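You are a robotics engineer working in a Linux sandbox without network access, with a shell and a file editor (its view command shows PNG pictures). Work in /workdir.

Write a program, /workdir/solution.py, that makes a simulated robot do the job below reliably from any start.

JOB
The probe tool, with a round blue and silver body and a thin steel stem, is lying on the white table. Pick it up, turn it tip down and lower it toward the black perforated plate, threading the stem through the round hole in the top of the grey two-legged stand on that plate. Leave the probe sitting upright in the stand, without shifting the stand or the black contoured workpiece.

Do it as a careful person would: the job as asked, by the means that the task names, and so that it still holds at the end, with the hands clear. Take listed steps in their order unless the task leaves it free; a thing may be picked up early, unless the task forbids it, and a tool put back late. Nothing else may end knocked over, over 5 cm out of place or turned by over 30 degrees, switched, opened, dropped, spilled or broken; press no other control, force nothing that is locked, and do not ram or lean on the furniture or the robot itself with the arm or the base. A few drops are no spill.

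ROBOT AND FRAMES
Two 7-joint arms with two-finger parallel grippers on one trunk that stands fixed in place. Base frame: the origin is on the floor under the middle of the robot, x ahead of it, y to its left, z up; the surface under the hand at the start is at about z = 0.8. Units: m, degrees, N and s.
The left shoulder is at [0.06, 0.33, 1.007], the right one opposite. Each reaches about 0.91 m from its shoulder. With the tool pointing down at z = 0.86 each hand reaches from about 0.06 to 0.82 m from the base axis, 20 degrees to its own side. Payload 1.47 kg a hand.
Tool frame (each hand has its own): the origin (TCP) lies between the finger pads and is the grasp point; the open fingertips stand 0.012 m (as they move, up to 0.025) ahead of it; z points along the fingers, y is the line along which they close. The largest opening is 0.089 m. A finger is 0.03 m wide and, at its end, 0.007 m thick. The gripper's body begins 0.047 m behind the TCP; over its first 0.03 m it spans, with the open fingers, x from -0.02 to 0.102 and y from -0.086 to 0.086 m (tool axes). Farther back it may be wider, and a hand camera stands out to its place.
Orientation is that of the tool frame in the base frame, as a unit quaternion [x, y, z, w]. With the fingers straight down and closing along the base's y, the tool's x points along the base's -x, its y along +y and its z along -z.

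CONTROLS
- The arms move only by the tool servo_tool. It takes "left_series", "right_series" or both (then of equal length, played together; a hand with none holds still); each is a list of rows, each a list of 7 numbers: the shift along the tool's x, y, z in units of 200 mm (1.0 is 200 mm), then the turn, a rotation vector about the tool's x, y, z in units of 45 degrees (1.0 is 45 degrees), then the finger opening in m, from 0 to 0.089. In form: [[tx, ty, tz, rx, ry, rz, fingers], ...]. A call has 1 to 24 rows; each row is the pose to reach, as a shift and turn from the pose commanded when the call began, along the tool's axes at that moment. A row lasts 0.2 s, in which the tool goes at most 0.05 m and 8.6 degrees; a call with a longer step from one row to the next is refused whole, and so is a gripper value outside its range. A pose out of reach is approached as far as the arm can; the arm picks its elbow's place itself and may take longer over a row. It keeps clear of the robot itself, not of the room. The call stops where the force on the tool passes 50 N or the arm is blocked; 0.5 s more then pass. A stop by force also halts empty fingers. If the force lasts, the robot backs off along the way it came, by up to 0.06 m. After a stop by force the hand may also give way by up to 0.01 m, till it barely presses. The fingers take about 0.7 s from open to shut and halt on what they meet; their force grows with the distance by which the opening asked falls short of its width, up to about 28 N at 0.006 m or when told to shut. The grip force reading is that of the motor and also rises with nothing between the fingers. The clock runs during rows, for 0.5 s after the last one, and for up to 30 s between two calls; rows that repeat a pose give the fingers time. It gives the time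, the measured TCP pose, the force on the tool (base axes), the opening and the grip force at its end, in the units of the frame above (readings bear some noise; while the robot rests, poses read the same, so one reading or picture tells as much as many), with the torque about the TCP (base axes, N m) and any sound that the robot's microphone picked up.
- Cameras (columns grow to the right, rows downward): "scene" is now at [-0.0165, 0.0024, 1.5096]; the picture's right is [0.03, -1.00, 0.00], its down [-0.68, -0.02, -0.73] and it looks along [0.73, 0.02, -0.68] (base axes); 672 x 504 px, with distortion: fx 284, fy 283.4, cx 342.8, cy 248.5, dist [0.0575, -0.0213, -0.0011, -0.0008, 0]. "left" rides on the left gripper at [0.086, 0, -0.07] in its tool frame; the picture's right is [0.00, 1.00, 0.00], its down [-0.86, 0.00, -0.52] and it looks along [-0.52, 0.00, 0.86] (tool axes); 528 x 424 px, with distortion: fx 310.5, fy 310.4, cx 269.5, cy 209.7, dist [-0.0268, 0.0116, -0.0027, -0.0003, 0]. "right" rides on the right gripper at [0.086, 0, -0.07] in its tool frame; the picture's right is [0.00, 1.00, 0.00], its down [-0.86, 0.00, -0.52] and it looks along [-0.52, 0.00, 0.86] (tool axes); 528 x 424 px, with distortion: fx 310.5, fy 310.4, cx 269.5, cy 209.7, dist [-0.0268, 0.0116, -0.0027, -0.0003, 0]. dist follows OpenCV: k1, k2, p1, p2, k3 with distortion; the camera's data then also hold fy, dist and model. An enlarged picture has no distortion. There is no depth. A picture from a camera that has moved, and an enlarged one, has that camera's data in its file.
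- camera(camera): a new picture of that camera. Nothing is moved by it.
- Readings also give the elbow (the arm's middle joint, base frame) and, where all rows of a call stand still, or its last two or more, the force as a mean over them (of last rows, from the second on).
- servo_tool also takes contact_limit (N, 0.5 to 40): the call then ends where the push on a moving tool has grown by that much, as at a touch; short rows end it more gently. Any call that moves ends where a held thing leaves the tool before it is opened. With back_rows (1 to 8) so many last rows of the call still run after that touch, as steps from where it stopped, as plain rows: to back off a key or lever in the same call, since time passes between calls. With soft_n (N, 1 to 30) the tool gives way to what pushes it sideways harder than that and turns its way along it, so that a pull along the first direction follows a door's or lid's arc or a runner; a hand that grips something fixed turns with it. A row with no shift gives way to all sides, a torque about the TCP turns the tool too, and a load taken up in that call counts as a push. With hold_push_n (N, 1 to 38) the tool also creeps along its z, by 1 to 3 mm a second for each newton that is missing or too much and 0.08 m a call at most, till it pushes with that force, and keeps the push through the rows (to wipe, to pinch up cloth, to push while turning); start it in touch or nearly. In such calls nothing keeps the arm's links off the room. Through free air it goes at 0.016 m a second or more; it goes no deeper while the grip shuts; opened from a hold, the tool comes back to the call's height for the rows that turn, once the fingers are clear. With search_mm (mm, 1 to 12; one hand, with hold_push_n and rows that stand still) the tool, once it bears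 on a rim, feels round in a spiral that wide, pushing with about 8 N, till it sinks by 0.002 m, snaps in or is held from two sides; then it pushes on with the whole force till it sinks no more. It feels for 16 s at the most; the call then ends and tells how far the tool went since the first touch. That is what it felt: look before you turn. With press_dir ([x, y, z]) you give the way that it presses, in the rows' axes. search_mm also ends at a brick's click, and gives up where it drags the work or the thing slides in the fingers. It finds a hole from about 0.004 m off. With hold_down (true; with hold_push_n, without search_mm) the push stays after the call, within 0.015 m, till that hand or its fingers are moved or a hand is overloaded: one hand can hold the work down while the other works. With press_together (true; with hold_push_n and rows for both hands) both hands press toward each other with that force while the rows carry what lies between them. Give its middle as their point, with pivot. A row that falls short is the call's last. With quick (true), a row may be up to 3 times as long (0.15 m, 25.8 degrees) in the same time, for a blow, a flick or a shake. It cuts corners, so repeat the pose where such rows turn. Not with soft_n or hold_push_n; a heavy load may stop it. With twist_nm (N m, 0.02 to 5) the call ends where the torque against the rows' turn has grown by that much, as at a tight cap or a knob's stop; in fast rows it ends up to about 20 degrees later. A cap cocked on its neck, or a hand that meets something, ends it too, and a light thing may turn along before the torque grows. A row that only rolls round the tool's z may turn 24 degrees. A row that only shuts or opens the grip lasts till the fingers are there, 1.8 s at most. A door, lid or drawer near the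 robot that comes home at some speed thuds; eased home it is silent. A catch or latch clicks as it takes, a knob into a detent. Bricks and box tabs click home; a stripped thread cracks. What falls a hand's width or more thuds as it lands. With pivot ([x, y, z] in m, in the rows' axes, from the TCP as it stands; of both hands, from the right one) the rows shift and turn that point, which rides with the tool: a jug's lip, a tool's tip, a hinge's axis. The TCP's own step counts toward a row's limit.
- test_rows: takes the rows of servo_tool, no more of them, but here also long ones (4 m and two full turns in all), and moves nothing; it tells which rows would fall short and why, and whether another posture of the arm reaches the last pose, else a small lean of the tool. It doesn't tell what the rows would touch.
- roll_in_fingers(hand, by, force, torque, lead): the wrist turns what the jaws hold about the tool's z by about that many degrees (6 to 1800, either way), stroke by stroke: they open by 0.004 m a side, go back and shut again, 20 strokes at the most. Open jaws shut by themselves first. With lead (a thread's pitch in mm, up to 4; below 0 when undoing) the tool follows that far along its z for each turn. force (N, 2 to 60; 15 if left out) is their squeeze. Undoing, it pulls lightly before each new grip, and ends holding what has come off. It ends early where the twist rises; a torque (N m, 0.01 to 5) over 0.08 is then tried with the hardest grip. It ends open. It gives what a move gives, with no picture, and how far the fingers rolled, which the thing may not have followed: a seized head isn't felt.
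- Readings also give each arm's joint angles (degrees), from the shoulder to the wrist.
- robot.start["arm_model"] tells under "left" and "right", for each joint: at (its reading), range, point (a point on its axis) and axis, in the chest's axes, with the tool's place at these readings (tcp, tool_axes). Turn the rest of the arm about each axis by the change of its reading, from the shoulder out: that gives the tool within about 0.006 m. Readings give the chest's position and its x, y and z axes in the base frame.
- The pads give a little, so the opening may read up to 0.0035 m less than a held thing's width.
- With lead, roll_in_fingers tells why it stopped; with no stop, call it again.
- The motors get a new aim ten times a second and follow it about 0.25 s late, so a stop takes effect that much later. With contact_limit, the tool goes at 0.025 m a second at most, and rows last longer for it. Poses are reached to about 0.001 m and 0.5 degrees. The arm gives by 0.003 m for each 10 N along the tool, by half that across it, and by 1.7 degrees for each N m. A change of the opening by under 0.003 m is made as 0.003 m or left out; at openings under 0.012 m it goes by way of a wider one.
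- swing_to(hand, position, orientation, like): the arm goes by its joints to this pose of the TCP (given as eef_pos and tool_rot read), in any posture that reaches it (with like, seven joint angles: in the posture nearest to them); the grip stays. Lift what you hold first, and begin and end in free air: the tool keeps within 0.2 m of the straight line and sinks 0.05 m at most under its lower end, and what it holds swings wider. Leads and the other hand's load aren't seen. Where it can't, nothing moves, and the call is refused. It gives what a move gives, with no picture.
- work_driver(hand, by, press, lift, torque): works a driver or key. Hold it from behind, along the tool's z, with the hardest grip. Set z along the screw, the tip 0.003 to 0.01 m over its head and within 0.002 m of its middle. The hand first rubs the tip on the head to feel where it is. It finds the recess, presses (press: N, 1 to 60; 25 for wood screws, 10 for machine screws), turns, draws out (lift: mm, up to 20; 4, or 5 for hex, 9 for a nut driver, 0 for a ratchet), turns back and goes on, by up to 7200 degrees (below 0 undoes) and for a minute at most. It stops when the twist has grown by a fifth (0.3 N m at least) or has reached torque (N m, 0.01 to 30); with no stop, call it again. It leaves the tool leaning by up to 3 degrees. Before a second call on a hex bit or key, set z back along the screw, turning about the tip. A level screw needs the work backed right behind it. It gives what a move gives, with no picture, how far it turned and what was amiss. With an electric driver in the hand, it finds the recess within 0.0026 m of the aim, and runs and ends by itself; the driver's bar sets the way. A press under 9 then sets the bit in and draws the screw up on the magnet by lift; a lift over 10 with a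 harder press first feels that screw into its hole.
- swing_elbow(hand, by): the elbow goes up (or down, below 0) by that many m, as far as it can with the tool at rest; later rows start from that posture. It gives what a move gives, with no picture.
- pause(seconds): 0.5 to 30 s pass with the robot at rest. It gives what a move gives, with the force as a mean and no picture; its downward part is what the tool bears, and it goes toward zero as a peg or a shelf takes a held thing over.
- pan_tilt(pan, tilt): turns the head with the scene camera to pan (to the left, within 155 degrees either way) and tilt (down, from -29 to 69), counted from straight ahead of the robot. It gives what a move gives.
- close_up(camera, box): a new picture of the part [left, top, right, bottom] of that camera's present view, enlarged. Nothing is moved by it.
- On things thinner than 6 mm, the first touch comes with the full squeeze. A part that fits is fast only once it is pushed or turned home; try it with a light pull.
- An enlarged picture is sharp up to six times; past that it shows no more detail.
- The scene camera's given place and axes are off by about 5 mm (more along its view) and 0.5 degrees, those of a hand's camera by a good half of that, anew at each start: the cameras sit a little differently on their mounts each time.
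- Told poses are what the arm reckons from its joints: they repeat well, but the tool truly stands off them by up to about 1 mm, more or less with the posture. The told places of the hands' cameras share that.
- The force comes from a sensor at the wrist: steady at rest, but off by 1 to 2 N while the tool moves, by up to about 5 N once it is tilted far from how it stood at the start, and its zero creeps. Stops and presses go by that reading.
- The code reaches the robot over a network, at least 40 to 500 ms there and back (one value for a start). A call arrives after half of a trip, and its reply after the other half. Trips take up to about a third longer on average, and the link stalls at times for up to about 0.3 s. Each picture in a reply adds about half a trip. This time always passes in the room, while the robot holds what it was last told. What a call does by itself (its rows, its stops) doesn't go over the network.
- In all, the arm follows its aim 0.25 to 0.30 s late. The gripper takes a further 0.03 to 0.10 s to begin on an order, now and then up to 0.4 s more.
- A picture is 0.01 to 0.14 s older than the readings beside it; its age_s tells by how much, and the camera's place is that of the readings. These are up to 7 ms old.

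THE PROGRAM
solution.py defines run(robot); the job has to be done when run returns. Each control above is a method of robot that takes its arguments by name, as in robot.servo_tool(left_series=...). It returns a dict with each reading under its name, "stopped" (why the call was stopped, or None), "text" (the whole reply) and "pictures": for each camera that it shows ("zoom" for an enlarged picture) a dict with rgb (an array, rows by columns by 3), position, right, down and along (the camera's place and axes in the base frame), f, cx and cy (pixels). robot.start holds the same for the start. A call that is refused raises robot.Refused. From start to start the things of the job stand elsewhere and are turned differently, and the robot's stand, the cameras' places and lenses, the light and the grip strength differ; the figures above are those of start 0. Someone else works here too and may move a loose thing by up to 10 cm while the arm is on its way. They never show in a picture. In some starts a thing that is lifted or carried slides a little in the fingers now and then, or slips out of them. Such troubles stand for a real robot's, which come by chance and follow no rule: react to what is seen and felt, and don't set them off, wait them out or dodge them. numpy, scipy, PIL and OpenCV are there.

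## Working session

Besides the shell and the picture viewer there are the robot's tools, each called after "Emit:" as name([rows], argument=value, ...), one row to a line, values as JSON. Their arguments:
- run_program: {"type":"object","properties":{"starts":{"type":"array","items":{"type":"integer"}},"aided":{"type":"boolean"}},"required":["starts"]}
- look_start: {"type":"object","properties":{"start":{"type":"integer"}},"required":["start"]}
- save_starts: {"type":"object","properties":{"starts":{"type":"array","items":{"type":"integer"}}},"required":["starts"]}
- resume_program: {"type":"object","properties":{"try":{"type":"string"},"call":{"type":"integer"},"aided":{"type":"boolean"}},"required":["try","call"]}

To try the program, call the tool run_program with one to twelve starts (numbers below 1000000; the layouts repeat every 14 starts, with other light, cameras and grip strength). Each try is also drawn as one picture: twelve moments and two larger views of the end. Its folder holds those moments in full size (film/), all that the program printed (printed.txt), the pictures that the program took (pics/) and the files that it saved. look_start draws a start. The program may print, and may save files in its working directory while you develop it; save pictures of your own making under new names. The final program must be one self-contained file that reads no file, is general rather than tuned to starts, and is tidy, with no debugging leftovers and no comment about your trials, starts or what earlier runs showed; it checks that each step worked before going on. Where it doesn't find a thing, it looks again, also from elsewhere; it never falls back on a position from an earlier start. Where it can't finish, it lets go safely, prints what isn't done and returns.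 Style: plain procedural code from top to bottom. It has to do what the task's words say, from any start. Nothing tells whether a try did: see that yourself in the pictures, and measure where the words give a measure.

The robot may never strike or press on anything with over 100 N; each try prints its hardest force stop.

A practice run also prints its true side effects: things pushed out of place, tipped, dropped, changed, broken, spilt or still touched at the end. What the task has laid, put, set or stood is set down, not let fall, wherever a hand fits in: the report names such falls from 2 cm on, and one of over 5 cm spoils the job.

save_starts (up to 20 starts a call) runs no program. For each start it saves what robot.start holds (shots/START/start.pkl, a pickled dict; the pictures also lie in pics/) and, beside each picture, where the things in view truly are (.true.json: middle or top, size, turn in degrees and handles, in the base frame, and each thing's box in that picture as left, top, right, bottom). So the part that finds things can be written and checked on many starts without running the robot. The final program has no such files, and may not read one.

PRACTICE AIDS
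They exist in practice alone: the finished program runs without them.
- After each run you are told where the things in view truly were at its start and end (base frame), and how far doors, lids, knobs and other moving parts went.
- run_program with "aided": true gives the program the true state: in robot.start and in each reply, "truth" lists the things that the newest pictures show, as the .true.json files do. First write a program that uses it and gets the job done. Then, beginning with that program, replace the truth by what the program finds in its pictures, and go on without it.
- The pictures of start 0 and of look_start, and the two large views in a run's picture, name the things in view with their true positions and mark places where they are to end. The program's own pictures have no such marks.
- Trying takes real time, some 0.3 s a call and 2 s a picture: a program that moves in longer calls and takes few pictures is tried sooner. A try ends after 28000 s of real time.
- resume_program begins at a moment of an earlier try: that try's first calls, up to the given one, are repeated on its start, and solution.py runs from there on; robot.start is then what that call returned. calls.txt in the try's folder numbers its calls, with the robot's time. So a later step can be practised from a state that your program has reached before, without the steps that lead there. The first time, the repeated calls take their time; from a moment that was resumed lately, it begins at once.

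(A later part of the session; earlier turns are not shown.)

```bash
cd /workdir && cat solution.py | sed -n 1,330p
```

```text
"""Picks up the probe tool and seats it, tip down, in the two-legged stand.

One hand (the holder) carries the probe, while the head and the camera of the other hand (the watcher) look
at the stand. Things are found by fitting their outlines to the edges in enlarged pictures. Lengths are in m.
"""
import cv2
import numpy as np
from numpy.lib.stride_tricks import sliding_window_view
from scipy.ndimage import map_coordinates
from scipy.optimize import least_squares
from scipy.spatial.transform import Rotation

BASE = np.eye(3)
UP = BASE[2]
TABLE = 0.8
SIDE = {"left": 1, "right": -1}
OTHER = {"left": "right", "right": "left"}
OPEN, SHUT = 0.089, 0.0
GRID = 0.0014  # step of the coarse search in pictures

# The stand. Its origin is the middle of the hole on the top face; x runs from leg to leg.
STAND_HEIGHT = 0.18
TOP_HALF, TOP_CORNER, TOP_THICK = np.array([0.044, 0.034]), 0.012, 0.01
HOLE_RADIUS = 0.01885
LEG_AT, LEG_RADIUS, LEG_END = 0.034, 0.005, -0.15

# The probe. Its origin is the middle of the blue band; z runs along the stem, away from the tip.
BODY_RADIUS, BAND_HALF, TIP = 0.032, 0.0101, 0.1765
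PROBE_DRUMS = [(-0.0185, 0.022, BODY_RADIUS), (-0.025, -0.02, 0.0269), (-0.0644, -0.025, 0.0154),
               (-0.145, -0.0644, 0.0035), (-0.158, -0.148, 0.0055), (-0.1638, -0.158, 0.0086),
               (-0.176, -0.1642, 0.0035)]  # lower end, upper end, radius
PROBE_RINGS = [(0.0237, 0.0306), (BAND_HALF, BODY_RADIUS), (-BAND_HALF, BODY_RADIUS), (-0.0644, 0.0154),
               (-0.1641, 0.0085), (-0.1762, 0.003)]  # height, radius

# Heights of the probe's origin over the hole: tip just clear, tip through, collar just clear, and at rest.
ABOVE, ENTERED, THREADED, SEATED = TIP + 0.018, 0.14, 0.08, 0.0269
LEAN = np.radians(6)  # the probe's top leans back so far while it is high, which spares reach

# Boxes (tool frame, mirrored in y) round a hand that holds the probe; they hide what lies behind them.
HAND_BOXES = [((-0.017, 0.03, -0.05), (0.017, 0.052, 0.027)), ((-0.019, 0.03, -0.1), (0.019, 0.088, -0.012)),
              ((-0.03, 0.0, -0.25), (0.03, 0.05, -0.04))]

# Joint angles (degrees, the same for both arms) with the elbow high and the wrist far from its limits.
PARK_POSTURE = [30, -25, -25, 95, -10, 105, 0]
WATCH_POSTURE = [20, 45, -30, 85, 120, 90, -120]

latest = {}  # the newest readings
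cameras = {}  # each camera's data; those of the hands in their tool frames
held = {}  # the hand on the probe, the probe's origin and axis in its tool frame, where it lay and how it came


class Trouble(Exception):
    """A step did not work."""


# ---- Geometry

def unit(v):
    return np.asarray(v, float) / np.linalg.norm(v)


def frame(z, x):
    """Axes (as columns) with the given z, and x as near to the given one as it can be."""
    z = unit(z)
    x = unit(x - np.dot(x, z) * z)
    return np.column_stack([x, np.cross(z, x), z])


def turn(rotvec):
    return Rotation.from_rotvec(rotvec).as_matrix()


def heading(angle):
    return np.array([np.cos(angle), np.sin(angle), 0.0])


def angle_between(a, b):
    return np.degrees(np.arccos(np.clip(np.dot(a, b), -1, 1)))


def camera_axes(pic):
    return np.column_stack([pic["right"], pic["down"], pic["along"]])


def project(pic, points):
    """Pixels of base frame points, without lens distortion, as in an enlarged picture."""
    c = (points - pic["position"]) @ camera_axes(pic)
    return pic["f"] * c[..., :2] / np.maximum(c[..., 2:], 0.01) + [pic["cx"], pic["cy"]]


def onto_plane(pic, pixel, point, normal):
    ray = camera_axes(pic) @ [(pixel[0] - pic["cx"]) / pic["f"], (pixel[1] - pic["cy"]) / pic["f"], 1.0]
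    return pic["position"] + ray * np.dot(point - pic["position"], normal) / np.dot(ray, normal)


def in_picture(pic, pixels):
    return np.all((pixels > 2) & (pixels < np.array(pic["rgb"].shape[1::-1]) - 3), axis=-1)


# ---- Shapes: edges are rows of point and tangent, solids tell which points lie inside

def segment(a, b, spacing):
    count = max(1, round(np.linalg.norm(b - a) / spacing))
    share = (np.arange(count)[:, None] + 0.5) / count
    return np.hstack([a + share * (b - a), np.tile(unit(b - a), (count, 1))])


def ring(height, radius, spacing):
    angle = np.linspace(0, 2 * np.pi, max(10, round(2 * np.pi * radius / spacing)), endpoint=False)
    c, s, zero = np.cos(angle), np.sin(angle), 0 * angle
    return np.column_stack([radius * c, radius * s, zero + height, -s, c, zero])


def flanks(x, low, high, radius, eye, spacing):
    """The two outline edges of an upright cylinder at (x, 0), as seen from eye."""
    facing = np.arctan2(eye[1], eye[0] - x)
    spread = np.arccos(radius / max(np.hypot(eye[0] - x, eye[1]), radius))
    feet = [[x, 0, 0] + radius * heading(facing + side * spread) for side in (-1, 1)]
    return np.vstack([segment(foot + low * UP, foot + high * UP, spacing) for foot in feet])


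def probe_edges(eye, spacing):
    return np.vstack([flanks(0.0, low, high, radius, eye, spacing) for low, high, radius in PROBE_DRUMS]
                     + [ring(height, radius, 1.5 * spacing) for height, radius in PROBE_RINGS])


def probe_solid(p):
    out, z = np.hypot(p[..., 0], p[..., 1]) + 0.0004, p[..., 2]
    return np.any([(z > low + 0.0002) & (z < high) & (out < radius) for low, high, radius in PROBE_DRUMS], axis=0)


def stand_edges(eye, spacing):
    corners = [np.append((TOP_HALF - TOP_CORNER) * signs, 0) + TOP_CORNER * heading(np.radians(90 * k + angle))
               for k, signs in enumerate([(1, 1), (-1, 1), (-1, -1), (1, -1)]) for angle in (0, 30, 60, 90)]
    top = np.vstack([segment(corners[k - 1], corners[k], spacing) for k in range(len(corners))]
                    + [ring(0.0, HOLE_RADIUS, 0.6 * spacing)])
    legs = [flanks(x, LEG_END, -TOP_THICK, LEG_RADIUS, eye, 2 * spacing) for x in (-LEG_AT, LEG_AT)]
    return np.vstack([top, top - [0, 0, TOP_THICK, 0, 0, 0]] + legs)


def stand_solid(p):
    x, y, z = np.abs(p[..., 0]), np.abs(p[..., 1]), p[..., 2]
    beyond = np.hypot(np.maximum(x - TOP_HALF[0] + TOP_CORNER, 0), np.maximum(y - TOP_HALF[1] + TOP_CORNER, 0))
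    top = (np.abs(z + TOP_THICK / 2) < TOP_THICK / 2 - 0.0001) & (beyond < TOP_CORNER - 0.0005)
    legs = (z < -TOP_THICK) & (np.hypot(x - LEG_AT, y) < LEG_RADIUS - 0.0004)
    return top & (np.hypot(x, y) > HOLE_RADIUS + 0.0003) | legs


def hand_solid(p):
    p = np.stack([p[..., 0], np.abs(p[..., 1]), p[..., 2]], axis=-1)
    return np.any([np.all((p >= low) & (p <= high), axis=-1) for low, high in HAND_BOXES], axis=0)


def probe_at(p, R, leeway):
    """leeway is how far a fit may shift (m) and turn (rad) the thing along and about its own axes."""
    return {"edges": probe_edges, "solid": probe_solid, "p": p, "R": R, "leeway": np.array(leeway)}


def stand_at(x, y, angle):
    return {"edges": stand_edges, "solid": stand_solid, "p": np.array([x, y, TABLE + STAND_HEIGHT]),
            "R": turn(angle * UP), "leeway": np.array([0.03, 0.03, 0.002, 1e-4, 1e-4, 0.5])}


# ---- Fitting shapes to pictures

def visible_edges(pic, thing, others, spacing):
    """Points and tangents (base frame) of the edges that neither the thing itself nor the others hide."""
    edges = thing["edges"]((pic["position"] - thing["p"]) @ thing["R"], spacing)
    points, tangents = edges[:, :3] @ thing["R"].T + thing["p"], edges[:, 3:] @ thing["R"].T
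    rays = pic["position"] - points
    rays /= np.linalg.norm(rays, axis=1, keepdims=True)
    path = points[:, None] + rays[:, None] * (np.linspace(0.04, 0.4, 44) ** 2)[:, None]
    hidden = np.any([body["solid"]((path - body["p"]) @ body["R"]) for body in [thing, *others]], axis=(0, 2))
    return points[~hidden], tangents[~hidden]


def edge_pixels(pic, points, tangents):
    """Pixels of edge points, and the edges' normals there."""
    pixels = project(pic, points)
    along = project(pic, points + 1e-4 * tangents) - pixels
    along /= np.linalg.norm(along, axis=1, keepdims=True) + 1e-12
    return pixels, np.column_stack([-along[:, 1], along[:, 0]])


def slopes(pic, shrink):
    """Each colour's gradients to the right and downward, and the light level to weigh them against."""
    rgb = cv2.resize(pic["rgb"].astype(np.float32), None, fx=1 / shrink, fy=1 / shrink, interpolation=cv2.INTER_AREA)
    rgb = cv2.GaussianBlur(rgb, (0, 0), 0.6)
    level = 2 * np.sqrt((cv2.GaussianBlur(rgb.mean(axis=2), (0, 0), 2) + 8) * max(np.percentile(rgb, 90), 60))
    return cv2.Sobel(rgb, -1, 1, 0, scale=1 / 8), cv2.Sobel(rgb, -1, 0, 1, scale=1 / 8), level.astype(np.float32)


def edge_maps(pic, shrink, margin):
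    """For twelve directions, how clear an edge the shrunken picture has at each pixel."""
    gx, gy, level = slopes(pic, shrink)
    maps = []
    for angle in np.arange(12) * np.pi / 12:
        across = np.linalg.norm(gx * np.cos(angle) + gy * np.sin(angle), axis=2)
        along = np.linalg.norm(gy * np.cos(angle) - gx * np.sin(angle), axis=2)
        clear = np.maximum(across - 1.5 * along, 0) / level
        clear = cv2.GaussianBlur(clear / (clear + 0.04), (0, 0), 0.9).astype(np.float32)
        maps.append(np.pad(clear - 0.6 * cv2.blur(clear, (15, 15)), margin))
    return np.array(maps)


def votes(pic, guesses, others, shifts):
    """How well the edges of each guess, after each of the shifts, agree with the picture."""
    depth = max(0.1, np.median([np.dot(guess["p"] - pic["position"], pic["along"]) for guess in guesses]))
    shrink = max(1.0, GRID * pic["f"] / depth)
    half = int(np.ceil(np.abs(shifts @ camera_axes(pic)[:, :2]).max() * pic["f"] / depth / shrink)) + 1
    windows = sliding_window_view(edge_maps(pic, shrink, 2 * half), (2 * half + 1, 2 * half + 1), axis=(1, 2))
    scores = []
    for guess in guesses:
        pixels, normals = edge_pixels(pic, *visible_edges(pic, guess, others, 0.005))
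        cells = np.round((pixels + 0.5) / shrink - 0.5).astype(int) + half
        inside = np.all((cells >= 0) & (cells < windows.shape[2:0:-1]), axis=1)
        bins = np.round(np.arctan2(normals[:, 1], normals[:, 0]) * 12 / np.pi).astype(int) % 12
        total = windows[bins[inside], cells[inside, 1], cells[inside, 0]].sum(axis=0)
        moves = (project(pic, guess["p"] + shifts) - project(pic, guess["p"])) / shrink
        scores.append(map_coordinates(total, moves[:, ::-1].T + half, order=1))
    return np.array(scores)


def match(pic, gradients, points, tangents, window):
    """For each edge point: its pixel, its normal, the way to the picture's edge, and that edge's clearness."""
    pixels, normals = edge_pixels(pic, points, tangents)
    steps = np.arange(-np.ceil(2 * window) - 1, np.ceil(2 * window) + 2) / 2
    spots = (pixels[:, None] + steps[:, None] * normals[:, None]).astype(np.float32)
    gx, gy, level = (cv2.remap(g, spots[..., 0], spots[..., 1], cv2.INTER_CUBIC) for g in gradients)
    nx, ny = normals[:, 0, None, None], normals[:, 1, None, None]
    across, along = np.linalg.norm(gx * nx + gy * ny, axis=2), np.linalg.norm(gy * nx - gx * ny, axis=2)
    before, here, after = across[:, :-2], across[:, 1:-1], across[:, 2:]
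    clear = (here - 1.5 * along[:, 1:-1]) / np.maximum(level[:, 1:-1], 1) - 0.004
    clear = np.maximum(clear, 0) * ((here > before) & (here >= after))
    clear = clear / (clear + 0.025)
    best = np.arange(len(pixels)), np.argmax(clear * np.exp(-(steps[1:-1] / window) ** 2), axis=1)
    bend = np.minimum(before[best] - 2 * here[best] + after[best], -1e-9)
    way = steps[1:-1][best[1]] + 0.25 * np.clip((before[best] - after[best]) / bend, -1, 1)
    return pixels, normals, way, clear[best] * in_picture(pic, pixels)


def adjusted(things, pics, changes):
    """The things and the pictures' cameras, each shifted and turned by its row of changes."""
    bodies = [dict(thing, p=thing["p"] + thing["R"] @ change[:3], R=thing["R"] @ turn(change[3:]))
              for thing, change in zip(things, changes)]
    views = []
    for pic, change in zip(pics, changes[len(things):]):
        right, down, along = (turn(change[3:]) @ camera_axes(pic)).T
        views.append(dict(pic, position=pic["position"] + change[:3], right=right, down=down, along=along))
    return bodies, views


def misfit(x, scales, things, pics, pairs):
    bodies, views = adjusted(things, pics, x.reshape(-1, 6) * scales)
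    return np.concatenate([x] + [
        weights * np.sum((project(views[j], own @ bodies[i]["R"].T + bodies[i]["p"]) - goals) * normals, axis=1)
        for i, j, own, goals, normals, weights in pairs])


def share_seen(counts):
    """The share of a thing's edge points that the pictures bear out, all together or the worst one alone."""
    hits, framed, unhidden = counts.T
    return min(hits.sum() / max(framed.sum(), 0.7 * unhidden.sum(), 60), np.min((hits + 10) / (framed + 10)))


def fit(pics, things, screens=()):
    """Fits the things to all pictures at once, letting each camera sit a little off its told place.

    Gives the things anew, each with "views" (the pictures with their cameras set right), "hits" (how many
    of its edge points they show) and "seen" (the share of them).
    """
    gradients = [slopes(pic, 1.0) for pic in pics]
    scales = np.array([thing["leeway"] for thing in things] + [[0.002] * 3 + [0.004] * 3] * len(pics))
    x = np.zeros(scales.size)
    bodies, views = things, pics
    for width in (0.003, 0.003, 0.002, 0.0015, 0.001, 0.0007, 0.0007):
        pairs, counts = [], np.zeros((len(things), len(pics), 3))
        for i, j in np.ndindex(len(things), len(pics)):
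            body, view = bodies[i], views[j]
            points, tangents = visible_edges(view, body, [*bodies[:i], *bodies[i + 1:], *screens], 0.002)
            if len(points) == 0:
                continue
            window = np.clip(width * view["f"] / np.linalg.norm(body["p"] - view["position"]), 1.5, 20)
            pixels, normals, way, clear = match(view, gradients[j], points, tangents, window)
            weights = 2 * clear / window / np.sqrt(1 + (2.5 * way / window) ** 2)
            pairs.append((i, j, (points - body["p"]) @ body["R"], pixels + way[:, None] * normals, normals, weights))
            hits = (clear > 0.25) & (np.abs(way) < 0.6 * window)
            counts[i, j] = hits.sum(), in_picture(view, pixels).sum(), len(points)
        x = least_squares(misfit, x, args=(scales, things, pics, pairs), max_nfev=3).x
        bodies, views = adjusted(things, pics, x.reshape(-1, 6) * scales)
    return [dict(body, views=views, hits=own[:, 0].sum(), seen=share_seen(own)) for body, own in zip(bodies, counts)]


def likeliest(pics, guesses, others, axes, reach):
    """The three guesses that agree best with the pictures, each shifted by up to reach along the axes."""
    if not guesses:
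        return []
    steps = np.meshgrid(*[GRID * np.arange(-round(far / GRID), round(far / GRID) + 1) for far in reach])
    shifts = np.reshape(steps, (3, -1)).T @ axes.T
    scores = sum(votes(pic, guesses, others, shifts) for pic in pics)
    return [dict(guesses[k], p=guesses[k]["p"] + shifts[np.argmax(scores[k])])
            for k in np.argsort(-scores.max(axis=1))[:3]]


def best_fit(pics, guesses, others, reach, least):
    """The best fit from the likeliest guesses, or None if a share of less than least is seen of each."""
    fits = [fit(pics, [start], others)[0] for start in likeliest(pics, guesses, others, BASE, reach)]
    return max((thing for thing in fits if thing["seen"] >= least), key=lambda thing: thing["hits"], default=None)


# ---- Finding things in pictures

def stand_anywhere(pic):
    """Tries the stand in every turn wherever the picture is dark, as its foot and the plate are."""
    grey = cv2.medianBlur(np.ascontiguousarray(pic["rgb"].max(axis=2)), 15)
    feet = np.array([[x, y, TABLE + 0.025] for x in np.arange(0.5, 1.05, 0.04) for y in np.arange(-0.5, 0.5, 0.04)])
    feet = feet[in_picture(pic, project(pic, feet))]
    columns, rows = project(pic, feet).astype(int).T
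    feet = feet[grey[rows, columns] < 0.4 * np.percentile(grey, 90)]
    guesses = [stand_at(x, y, angle) for x, y, _ in feet for angle in np.radians(np.arange(0, 180, 15))]
    return best_fit([pic], guesses, [], (0.024, 0.024, 0), 0.45)


def stand_near(pics, stand, screens=()):
    return best_fit(pics, [stand], screens, (0.045, 0.045, 0), 0.5)


def blueness(pic):
    rgb = cv2.GaussianBlur(pic["rgb"].astype(np.float32), (0, 0), 0.8)
    grey = rgb.sum(axis=2)
```

```bash
cd /workdir && sed -n 520,809p solution.py
```

```text
def find_stand(robot):
    for pan in (0, 25, -25):
        turn_head(robot, pan, 42)
        stand = stand_anywhere(look(robot, "scene", [0.82 * heading(np.radians(pan)) + 0.9 * UP], 0.3))
        if stand:
            return stand
    raise Trouble("the stand is not in sight")


def find_probe(robot):
    for pan, tilt in ((0, 52), (30, 48), (-30, 48)):
        turn_head(robot, pan, tilt)
        for spot in blue_spots(whole_view(robot, "scene")):
            probe = lying_probe(look(robot, "scene", [spot], 0.21), spot)
            if probe:
                return probe
    probe = probe_under(robot, "left") or probe_under(robot, "right")
    if probe is None:
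        raise Trouble("the probe is not seen lying on the table")
    return probe


def probe_under(robot, hand):
    """The lying probe as the hand's camera sees it, or None."""
    pic = whole_view(robot, hand)
    for spot in blue_spots(pic):
        probe = lying_probe(pic, spot)
        if probe:
            return probe
    return None


def sight_stand(robot, watcher, angle):
    """Brings the stand before the cameras of the watcher and the head, and sets the two right by it."""
    for _ in range(3):
        stand = find_stand(robot)
        watch(robot, watcher, stand, angle)
        ends = [stand["p"] + 0.06 * UP, stand["p"] + LEG_END * UP]
        finds = [stand_near([look(robot, camera, ends, 0.025)], stand) for camera in (watcher, "scene")]
        if all(finds) and np.linalg.norm(finds[0]["p"] - finds[1]["p"]) < 0.06:
            views = [dict(find["views"][0], position=find["views"][0]["position"] + finds[0]["p"] - find["p"])
                     for find in finds]
            return fit(views, finds[:1])[0]
        park(robot, watcher)
    raise Trouble("the stand does not show clearly")


def pick_up(robot, holder, probe):
    """Grips the lying probe by its body, with the stem on the side away from the camera, and lifts it."""
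    height = 0.17
    for _ in range(6):
        point_down(robot, holder, probe["p"] + height * UP, probe["R"][:, 2], OPEN)
        before, probe = probe, probe_under(robot, holder)
        if probe is None:
            raise Trouble("the probe is not where it was seen")
        still = np.linalg.norm(probe["p"] - before["p"]) < 0.025 and np.dot(probe["R"][:, 2], before["R"][:, 2]) > 0.99
        if still and height < 0.1:
            break
        height = 0.07 if still else 0.17
    else:
        raise Trouble("the probe does not lie still")
    R = frame(-UP, probe["R"][:, 2])
    p = np.append(probe["p"][:2], TABLE + BODY_RADIUS)
    held.update(hand=holder, p=np.zeros(3), axis=BASE[0], bed=(p, R[:, 0]), trail=[], threaded=False)
    go(robot, holder, p + 0.05 * UP, R, OPEN)
    go(robot, holder, p, R, OPEN, stride=0.005, contact_limit=8)
    go(robot, holder, p, R, SHUT)
    go(robot, holder, p + 0.1 * UP, R, SHUT)


def reach_direction(holder, stand):
    """The fingers' direction at the stand: a little inward of the shoulder's line, for the longest reach."""
    return heading(bearing(holder, stand["p"]) - SIDE[holder] * np.radians(12))


def carry_pose(holder, stand, height, back=0.0):
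    """The tool's pose that sets the probe's origin height over the hole, or so far back from there."""
    ahead, lean = reach_direction(holder, stand), np.interp(height, [THREADED + 0.015, ENTERED], [0, LEAN])
    axis = UP * np.cos(lean) - ahead * np.sin(lean)
    R = frame(axis, ahead) @ frame(held["axis"], UP).T
    return stand["p"] + height * axis - back * ahead - R @ held["p"], R


def carry(robot, holder, stand, height, back=0.0, **options):
    """Takes the probe there and notes the place for the way back."""
    go(robot, holder, *carry_pose(holder, stand, height, back), SHUT, **options)
    held["trail"].append((stand, height, back))


def back_off(robot, holder, by, **options):
    at = tool(holder)
    go(robot, holder, at["p"] + by * UP, at["R"], SHUT, stride=0.002, **options)


def turn_tip_down(robot, holder, stand):
    """Turns the lifted probe tip down, well short of the stand."""
    ahead, at = reach_direction(holder, stand), tool(holder)
    if angle_between(at["R"][:, 0], ahead) > 60:
        point_down(robot, holder, at["p"] * [1, 1, 0] + 1.05 * UP, ahead, SHUT)
    carry(robot, holder, stand, ABOVE - 0.03, back=0.28)


def measure(robot, holder, stand):
    """Finds stand and held probe in the same pictures, so that the cameras' own errors cancel out."""
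    hand = tool(holder)
    expected = probe_at(hand["p"] + hand["R"] @ held["p"], hand["R"] @ frame(held["axis"], -BASE[2]),
                        [0.02, 0.003, 0.02, 0.002, 0.2, 1e-4])
    ends = [expected["p"] + 0.03 * UP, expected["p"] - TIP * expected["R"][:, 2], stand["p"] - 0.08 * UP]
    for _ in range(3):
        found = stand_near(look_again(robot, OTHER[holder], stand, ends), stand, [hand, expected])
        pair = found and stand_and_probe(found, hand, expected)
        if pair:
            stand, probe = pair
            held.update(p=(probe["p"] - hand["p"]) @ hand["R"], axis=probe["R"][:, 2] @ hand["R"])
            return stand, probe
    raise Trouble("the stand and the held probe do not both show clearly")


def bring_over(robot, holder, stand):
    """Brings the tip over the hole, with a stop short of the stand to see how the probe is held."""
    carry(robot, holder, stand, ABOVE, back=0.11)
    stand, _ = measure(robot, holder, stand)
    carry(robot, holder, stand, ABOVE, back=0.08)
    carry(robot, holder, stand, ABOVE, stride=0.005, contact_limit=4)
    return stand


def centre(robot, holder, stand, nudge=(0.0, 0.0, 0.0)):
    """Looks, and sets the probe in line with the hole, plus nudge; gives the stand and the probe's height over it."""
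    stand, probe = measure(robot, holder, stand)
    held["p"] = held["p"] - nudge @ tool(holder)["R"]
    height = np.linalg.norm(probe["p"] - stand["p"])
    carry(robot, holder, stand, height, stride=0.003)
    return stand, height


def lower(robot, holder, stand, heights, stride, limit):
    """Goes down to one height after another; tells whether a touch of limit (N) ended that early."""
    free = force(holder)
    for height in heights:
        stopped = glide(robot, holder, *carry_pose(holder, stand, height), SHUT, stride, contact_limit=limit)
        if not holding(holder):
            raise Trouble("the probe is not in the fingers")
        if stopped or force(holder)[2] > free[2] + 4:
            return True
    return False


def thread(robot, holder, stand):
    """Passes the stem through the hole. After a touch it aims anew, since the probe may have slid."""
    for _ in range(5):
        stand, height = centre(robot, holder, stand)
        if not lower(robot, holder, stand, [min(height, ENTERED), THREADED], 0.005, 4):
            held["threaded"] = True
            return stand
        back_off(robot, holder, 0.008)
    raise Trouble("the stem does not go through the hole")


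def is_seated(stand, probe):
    way = probe["p"] - stand["p"]
    return way[2] < SEATED + 0.005 and np.linalg.norm(way[:2]) < 0.006 and angle_between(probe["R"][:, 2], UP) < 4


def seat(robot, holder, stand):
    """Lowers the threaded probe until its body rests on the stand.

    The collar's screws lie along the fingers and barely pass the hole. After a touch the aim gives way to a sideways
    push, or else tries a little along that line. The probe is lifted only just off the rim, since a screw that has
    passed would catch the stand from below.
    """
    free, nudge = force(holder), np.zeros(3)
    for next_try in (0.0, -0.001, 0.001, -0.0005, 0.0005, 0.0):
        stand, height = centre(robot, holder, stand, nudge)
        lower(robot, holder, stand, np.arange(height - 0.006, SEATED - 0.009, -0.006), 0.0016, 5)
        stand, probe = measure(robot, holder, stand)
        if is_seated(stand, probe):
            return stand
        push = force(holder) - free
        if np.linalg.norm(push[:2]) > 2:
            nudge = nudge + 0.001 * unit(push * [1, 1, 0])
        else:
            nudge = next_try * reach_direction(holder, stand)
        if push[2] > 1.2:
            back_off(robot, holder, 0.003)
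    raise Trouble("the probe does not go down into the hole")


def let_go(robot):
    """Opens the fingers and draws them straight back."""
    hand = held["hand"]
    at = tool(hand)
    glide(robot, hand, at["p"], at["R"], OPEN)
    if latest[hand + "_gripper_width"] < OPEN - 0.004:
        latest.update(robot.pause(seconds=1.0))
    held.clear()
    glide(robot, hand, at["p"] - 0.14 * at["R"][:, 2] + 0.01 * UP, at["R"], OPEN, stride=0.02)


def set_down(robot, holder):
    """Lowers the probe, if it is still held, until something bears it."""
    if holding(holder):
        at = tool(holder)
        glide(robot, holder, np.append(at["p"][:2], TABLE + 0.015), at["R"], SHUT, stride=0.003, contact_limit=6)


def sinks_home(robot, holder):
    """Lowers the threaded probe by feel alone; tells whether it went as deep as its seat."""
    set_down(robot, holder)
    at, stand = tool(holder), held["trail"][-1][0]
    return (at["p"] + at["R"] @ held["p"] - stand["p"])[2] < SEATED + 0.005


def put_back(robot, holder):
    """Takes the probe back along the way it came, and holds it level just over where it lay."""
    if held["threaded"]:
        back_off(robot, holder, 0.003)
        back_off(robot, holder, 0.045, contact_limit=4)
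    for stand, height, back in held["trail"][::-1]:
        p, R = carry_pose(holder, stand, max(height, ENTERED) + 0.01, back)
        go(robot, holder, p, R, SHUT, stride=0.005, contact_limit=6)
    p, axis = held["bed"]
    R = frame(axis, -UP) @ frame(held["axis"], BASE[2]).T
    for height in (0.2, 0.04):
        go(robot, holder, p + height * UP - R @ held["p"], R, SHUT)


def recover(robot, trouble):
    """Tells the trouble and frees the hand, after lowering the probe into its seat or back onto the table."""
    print(f"Trouble: {trouble}")
    if not held:
        return
    holder = held["hand"]
    if holding(holder) and not (held["threaded"] and sinks_home(robot, holder)):
        try:
            put_back(robot, holder)
        except (Trouble, robot.Refused) as hindrance:
            print(f"Cannot lay the probe back: {hindrance}")
        set_down(robot, holder)
    let_go(robot)


def check_result(robot, watcher, stand):
    """Makes sure that the probe, with the hand gone, sits upright in the stand."""
    for _ in range(2):
        pics = look_again(robot, watcher, stand, [stand["p"] + 0.1 * UP, stand["p"] + LEG_END * UP])
        probe = probe_in_stand(pics, stand)
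        if probe and is_seated(stand, probe):
            return
    raise Trouble("the probe is not seen upright in the stand")


def attempt(robot, angle):
    """One go at the whole job, from empty hands, with the watcher looking from that angle."""
    for hand in SIDE:
        park(robot, hand)
    stand = find_stand(robot)
    holder = "left" if stand["p"][1] >= 0 else "right"
    pick_up(robot, holder, find_probe(robot))
    turn_tip_down(robot, holder, stand)
    stand = sight_stand(robot, OTHER[holder], angle)
    try:
        stand = bring_over(robot, holder, stand)
        stand = thread(robot, holder, stand)
        stand = seat(robot, holder, stand)
        let_go(robot)
    except (Trouble, robot.Refused) as trouble:
        recover(robot, trouble)
    park(robot, holder)
    check_result(robot, OTHER[holder], stand)


def run(robot):
    latest.update(robot.start)
    note_cameras(robot.start)
    for angle in (40, 47, 40, 33):
        try:
            attempt(robot, angle)
            print("Done: the probe sits upright in the stand.")
            break
        except (Trouble, robot.Refused) as trouble:
            recover(robot, trouble)
    else:
        print("Not done: the probe is not seen sitting upright in the stand.")
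    for hand in SIDE:
        try:
            park(robot, hand)
        except (Trouble, robot.Refused) as trouble:
            print(f"The {hand} hand is not parked: {trouble}")
```

```bash
cd /workdir && ls runs/041_start137438 runs/041_start137438/* | head -120; echo; cat runs/041_start17003/calls.txt | sed -n 28,60p; for d in runs/040_* runs/041_*; do echo -n "$d $(wc -l < $d/calls.txt) "; cat $d/printed.txt | tr '\n' '|'; echo; done
```

```text
runs/041_start137438/calls.txt
runs/041_start137438/film.png
runs/041_start137438/printed.txt
runs/041_start137438/solution.py

runs/041_start137438:
calls.txt
film
film.png
pics
printed.txt
solution.py

runs/041_start137438/film:
00_0s.png
01_9s.png
02_12s.png
03_25s.png
04_34s.png
05_46s.png
06_53s.png
07_65s.png
08_78s.png
09_93s.png
10_101s.png
11_108s.png

runs/041_start137438/pics:
000_left.json
000_left.png
000_right.json
000_right.png
000_scene.json
000_scene.png
005_scene.json
005_scene.png
006_zoom.json
006_zoom.png
008_scene.json
008_scene.png
009_zoom.json
009_zoom.png
010_zoom.json
010_zoom.png
013_zoom.json
013_zoom.png
015_zoom.json
015_zoom.png
024_scene.json
024_scene.png
025_zoom.json
025_zoom.png
028_zoom.json
028_zoom.png
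029_zoom.json
029_zoom.png
031_zoom.json
031_zoom.png
032_zoom.json
032_zoom.png
036_zoom.json
036_zoom.png
037_zoom.json
037_zoom.png
043_zoom.json
043_zoom.png
044_zoom.json
044_zoom.png
053_zoom.json
053_zoom.png
054_zoom.json
054_zoom.png
056_zoom.json
056_zoom.png
057_zoom.json
057_zoom.png
067_zoom.json
067_zoom.png
068_zoom.json
068_zoom.png
075_zoom.json
075_zoom.png
076_zoom.json
076_zoom.png

28 40.1 s servo_tool
29 44.9 s servo_tool
30 45.0 s close_up
31 45.1 s close_up
32 48.0 s servo_tool
33 50.8 s servo_tool
34 54.0 s servo_tool
35 54.0 s close_up
36 54.2 s close_up
37 57.0 s servo_tool
38 58.4 s servo_tool
39 60.0 s servo_tool
40 61.8 s servo_tool
41 63.2 s servo_tool
42 64.8 s servo_tool
43 66.2 s servo_tool
44 67.8 s servo_tool
45 69.2 s servo_tool
46 70.8 s servo_tool
47 72.2 s servo_tool
48 72.3 s close_up
49 72.4 s close_up
50 75.8 s servo_tool
51 78.1 s servo_tool
52 79.9 s servo_tool
53 83.8 s swing_to
54 83.9 s close_up
55 84.0 s close_up
56 85.0 s swing_to
57 86.6 s servo_tool
58 89.8 s swing_to
runs/040_start300 57 Done: the probe sits upright in the stand.|
runs/040_start301 58 Done: the probe sits upright in the stand.|
runs/040_start302 58 Done: the probe sits upright in the stand.|
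runs/040_start303 58 Done: the probe sits upright in the stand.|
runs/040_start304 58 Done: the probe sits upright in the stand.|
runs/040_start305 58 Done: the probe sits upright in the stand.|
runs/040_start306 58 Done: the probe sits upright in the stand.|
runs/040_start307 58 Done: the probe sits upright in the stand.|
runs/040_start308 58 Done: the probe sits upright in the stand.|
runs/040_start309 58 Done: the probe sits upright in the stand.|
runs/040_start310 58 Done: the probe sits upright in the stand.|
runs/040_start311 58 Done: the probe sits upright in the stand.|
runs/041_start137438 65 Done: the probe sits upright in the stand.|
runs/041_start17003 58 Done: the probe sits upright in the stand.|
runs/041_start262147 58 Done: the probe sits upright in the stand.|
runs/041_start312 58 Done: the probe sits upright in the stand.|
runs/041_start313 58 Done: the probe sits upright in the stand.|
runs/041_start386093 58 Done: the probe sits upright in the stand.|
runs/041_start48611 58 Done: the probe sits upright in the stand.|
runs/041_start524287 58 Done: the probe sits upright in the stand.|
runs/041_start5309 58 Done: the probe sits upright in the stand.|
runs/041_start746497 58 Done: the probe sits upright in the stand.|
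runs/041_start92821 58 Done: the probe sits upright in the stand.|
runs/041_start999983 58 Done: the probe sits upright in the stand.|
```

```bash
cd /workdir && python3 -c "
from PIL import Image
d='runs/041_start137438/pics/'
names=['053','054','067','068','075','076']
ims=[Image.open(d+n+'_zoom.png').convert('RGB') for n in names]
H=440
ims=[i.resize((int(i.width*H/i.height),H)) for i in ims]
W=max(i.width for i in ims)
m=Image.new('RGB',(W*3,H*2),'white')
for k,i in enumerate(ims): m.paste(i,((k//2)*W,(k%2)*H))
m.save('dev/retry_137438.png'); print(m.size)
"
```

```text
(1752, 880)
```

View /workdir/dev/retry_137438.png

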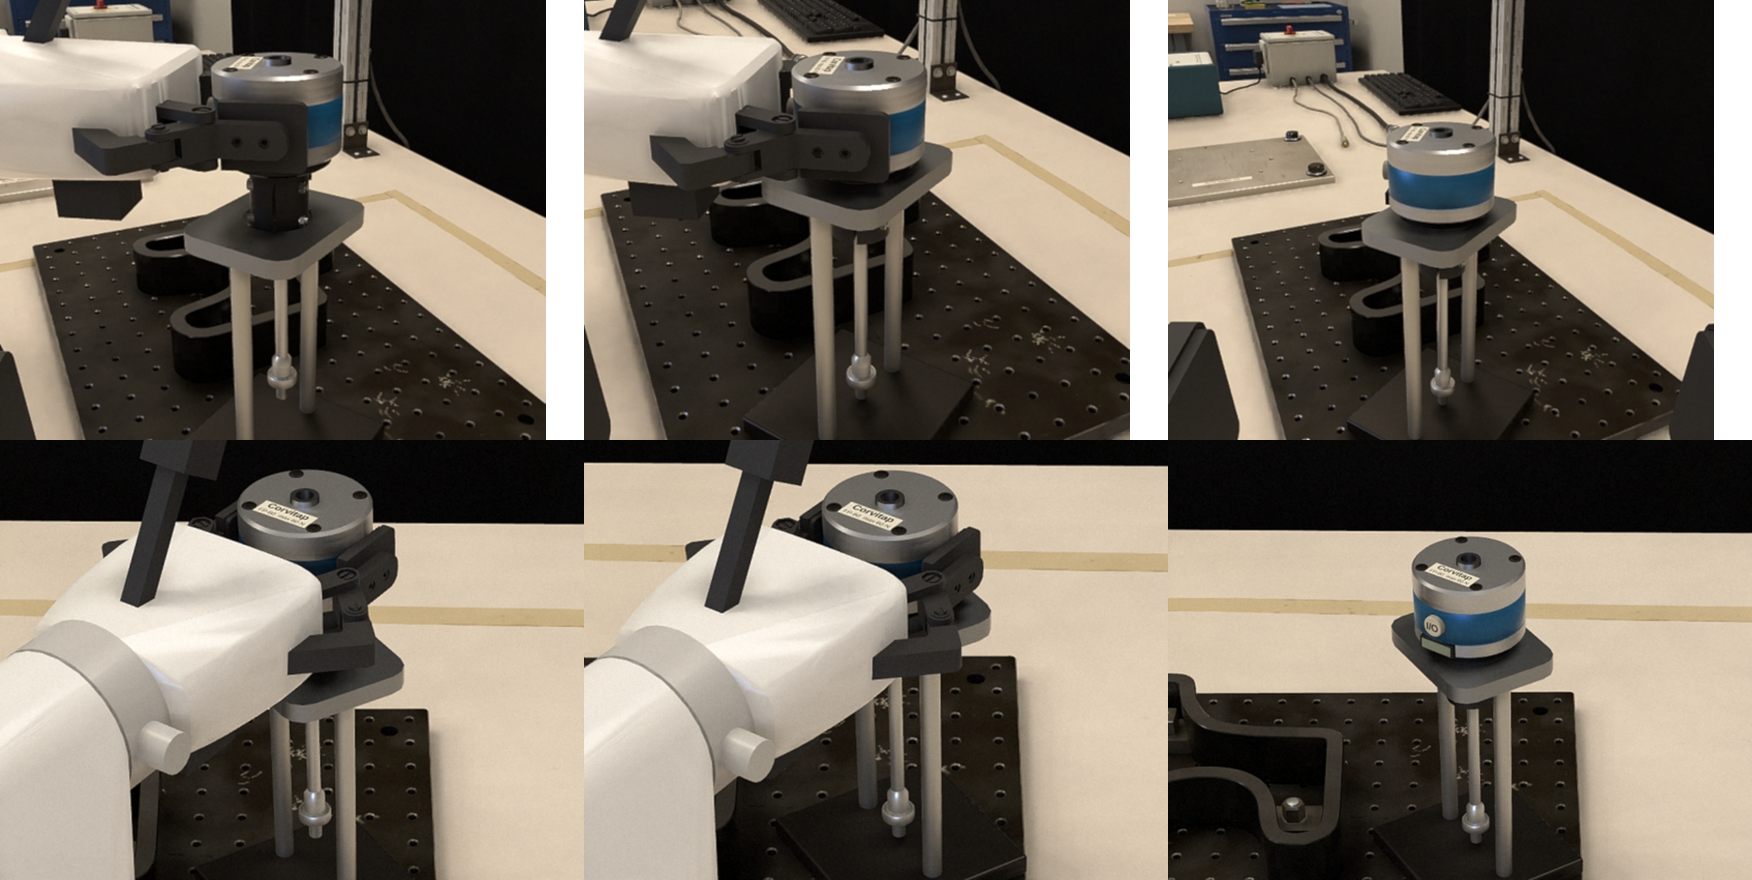

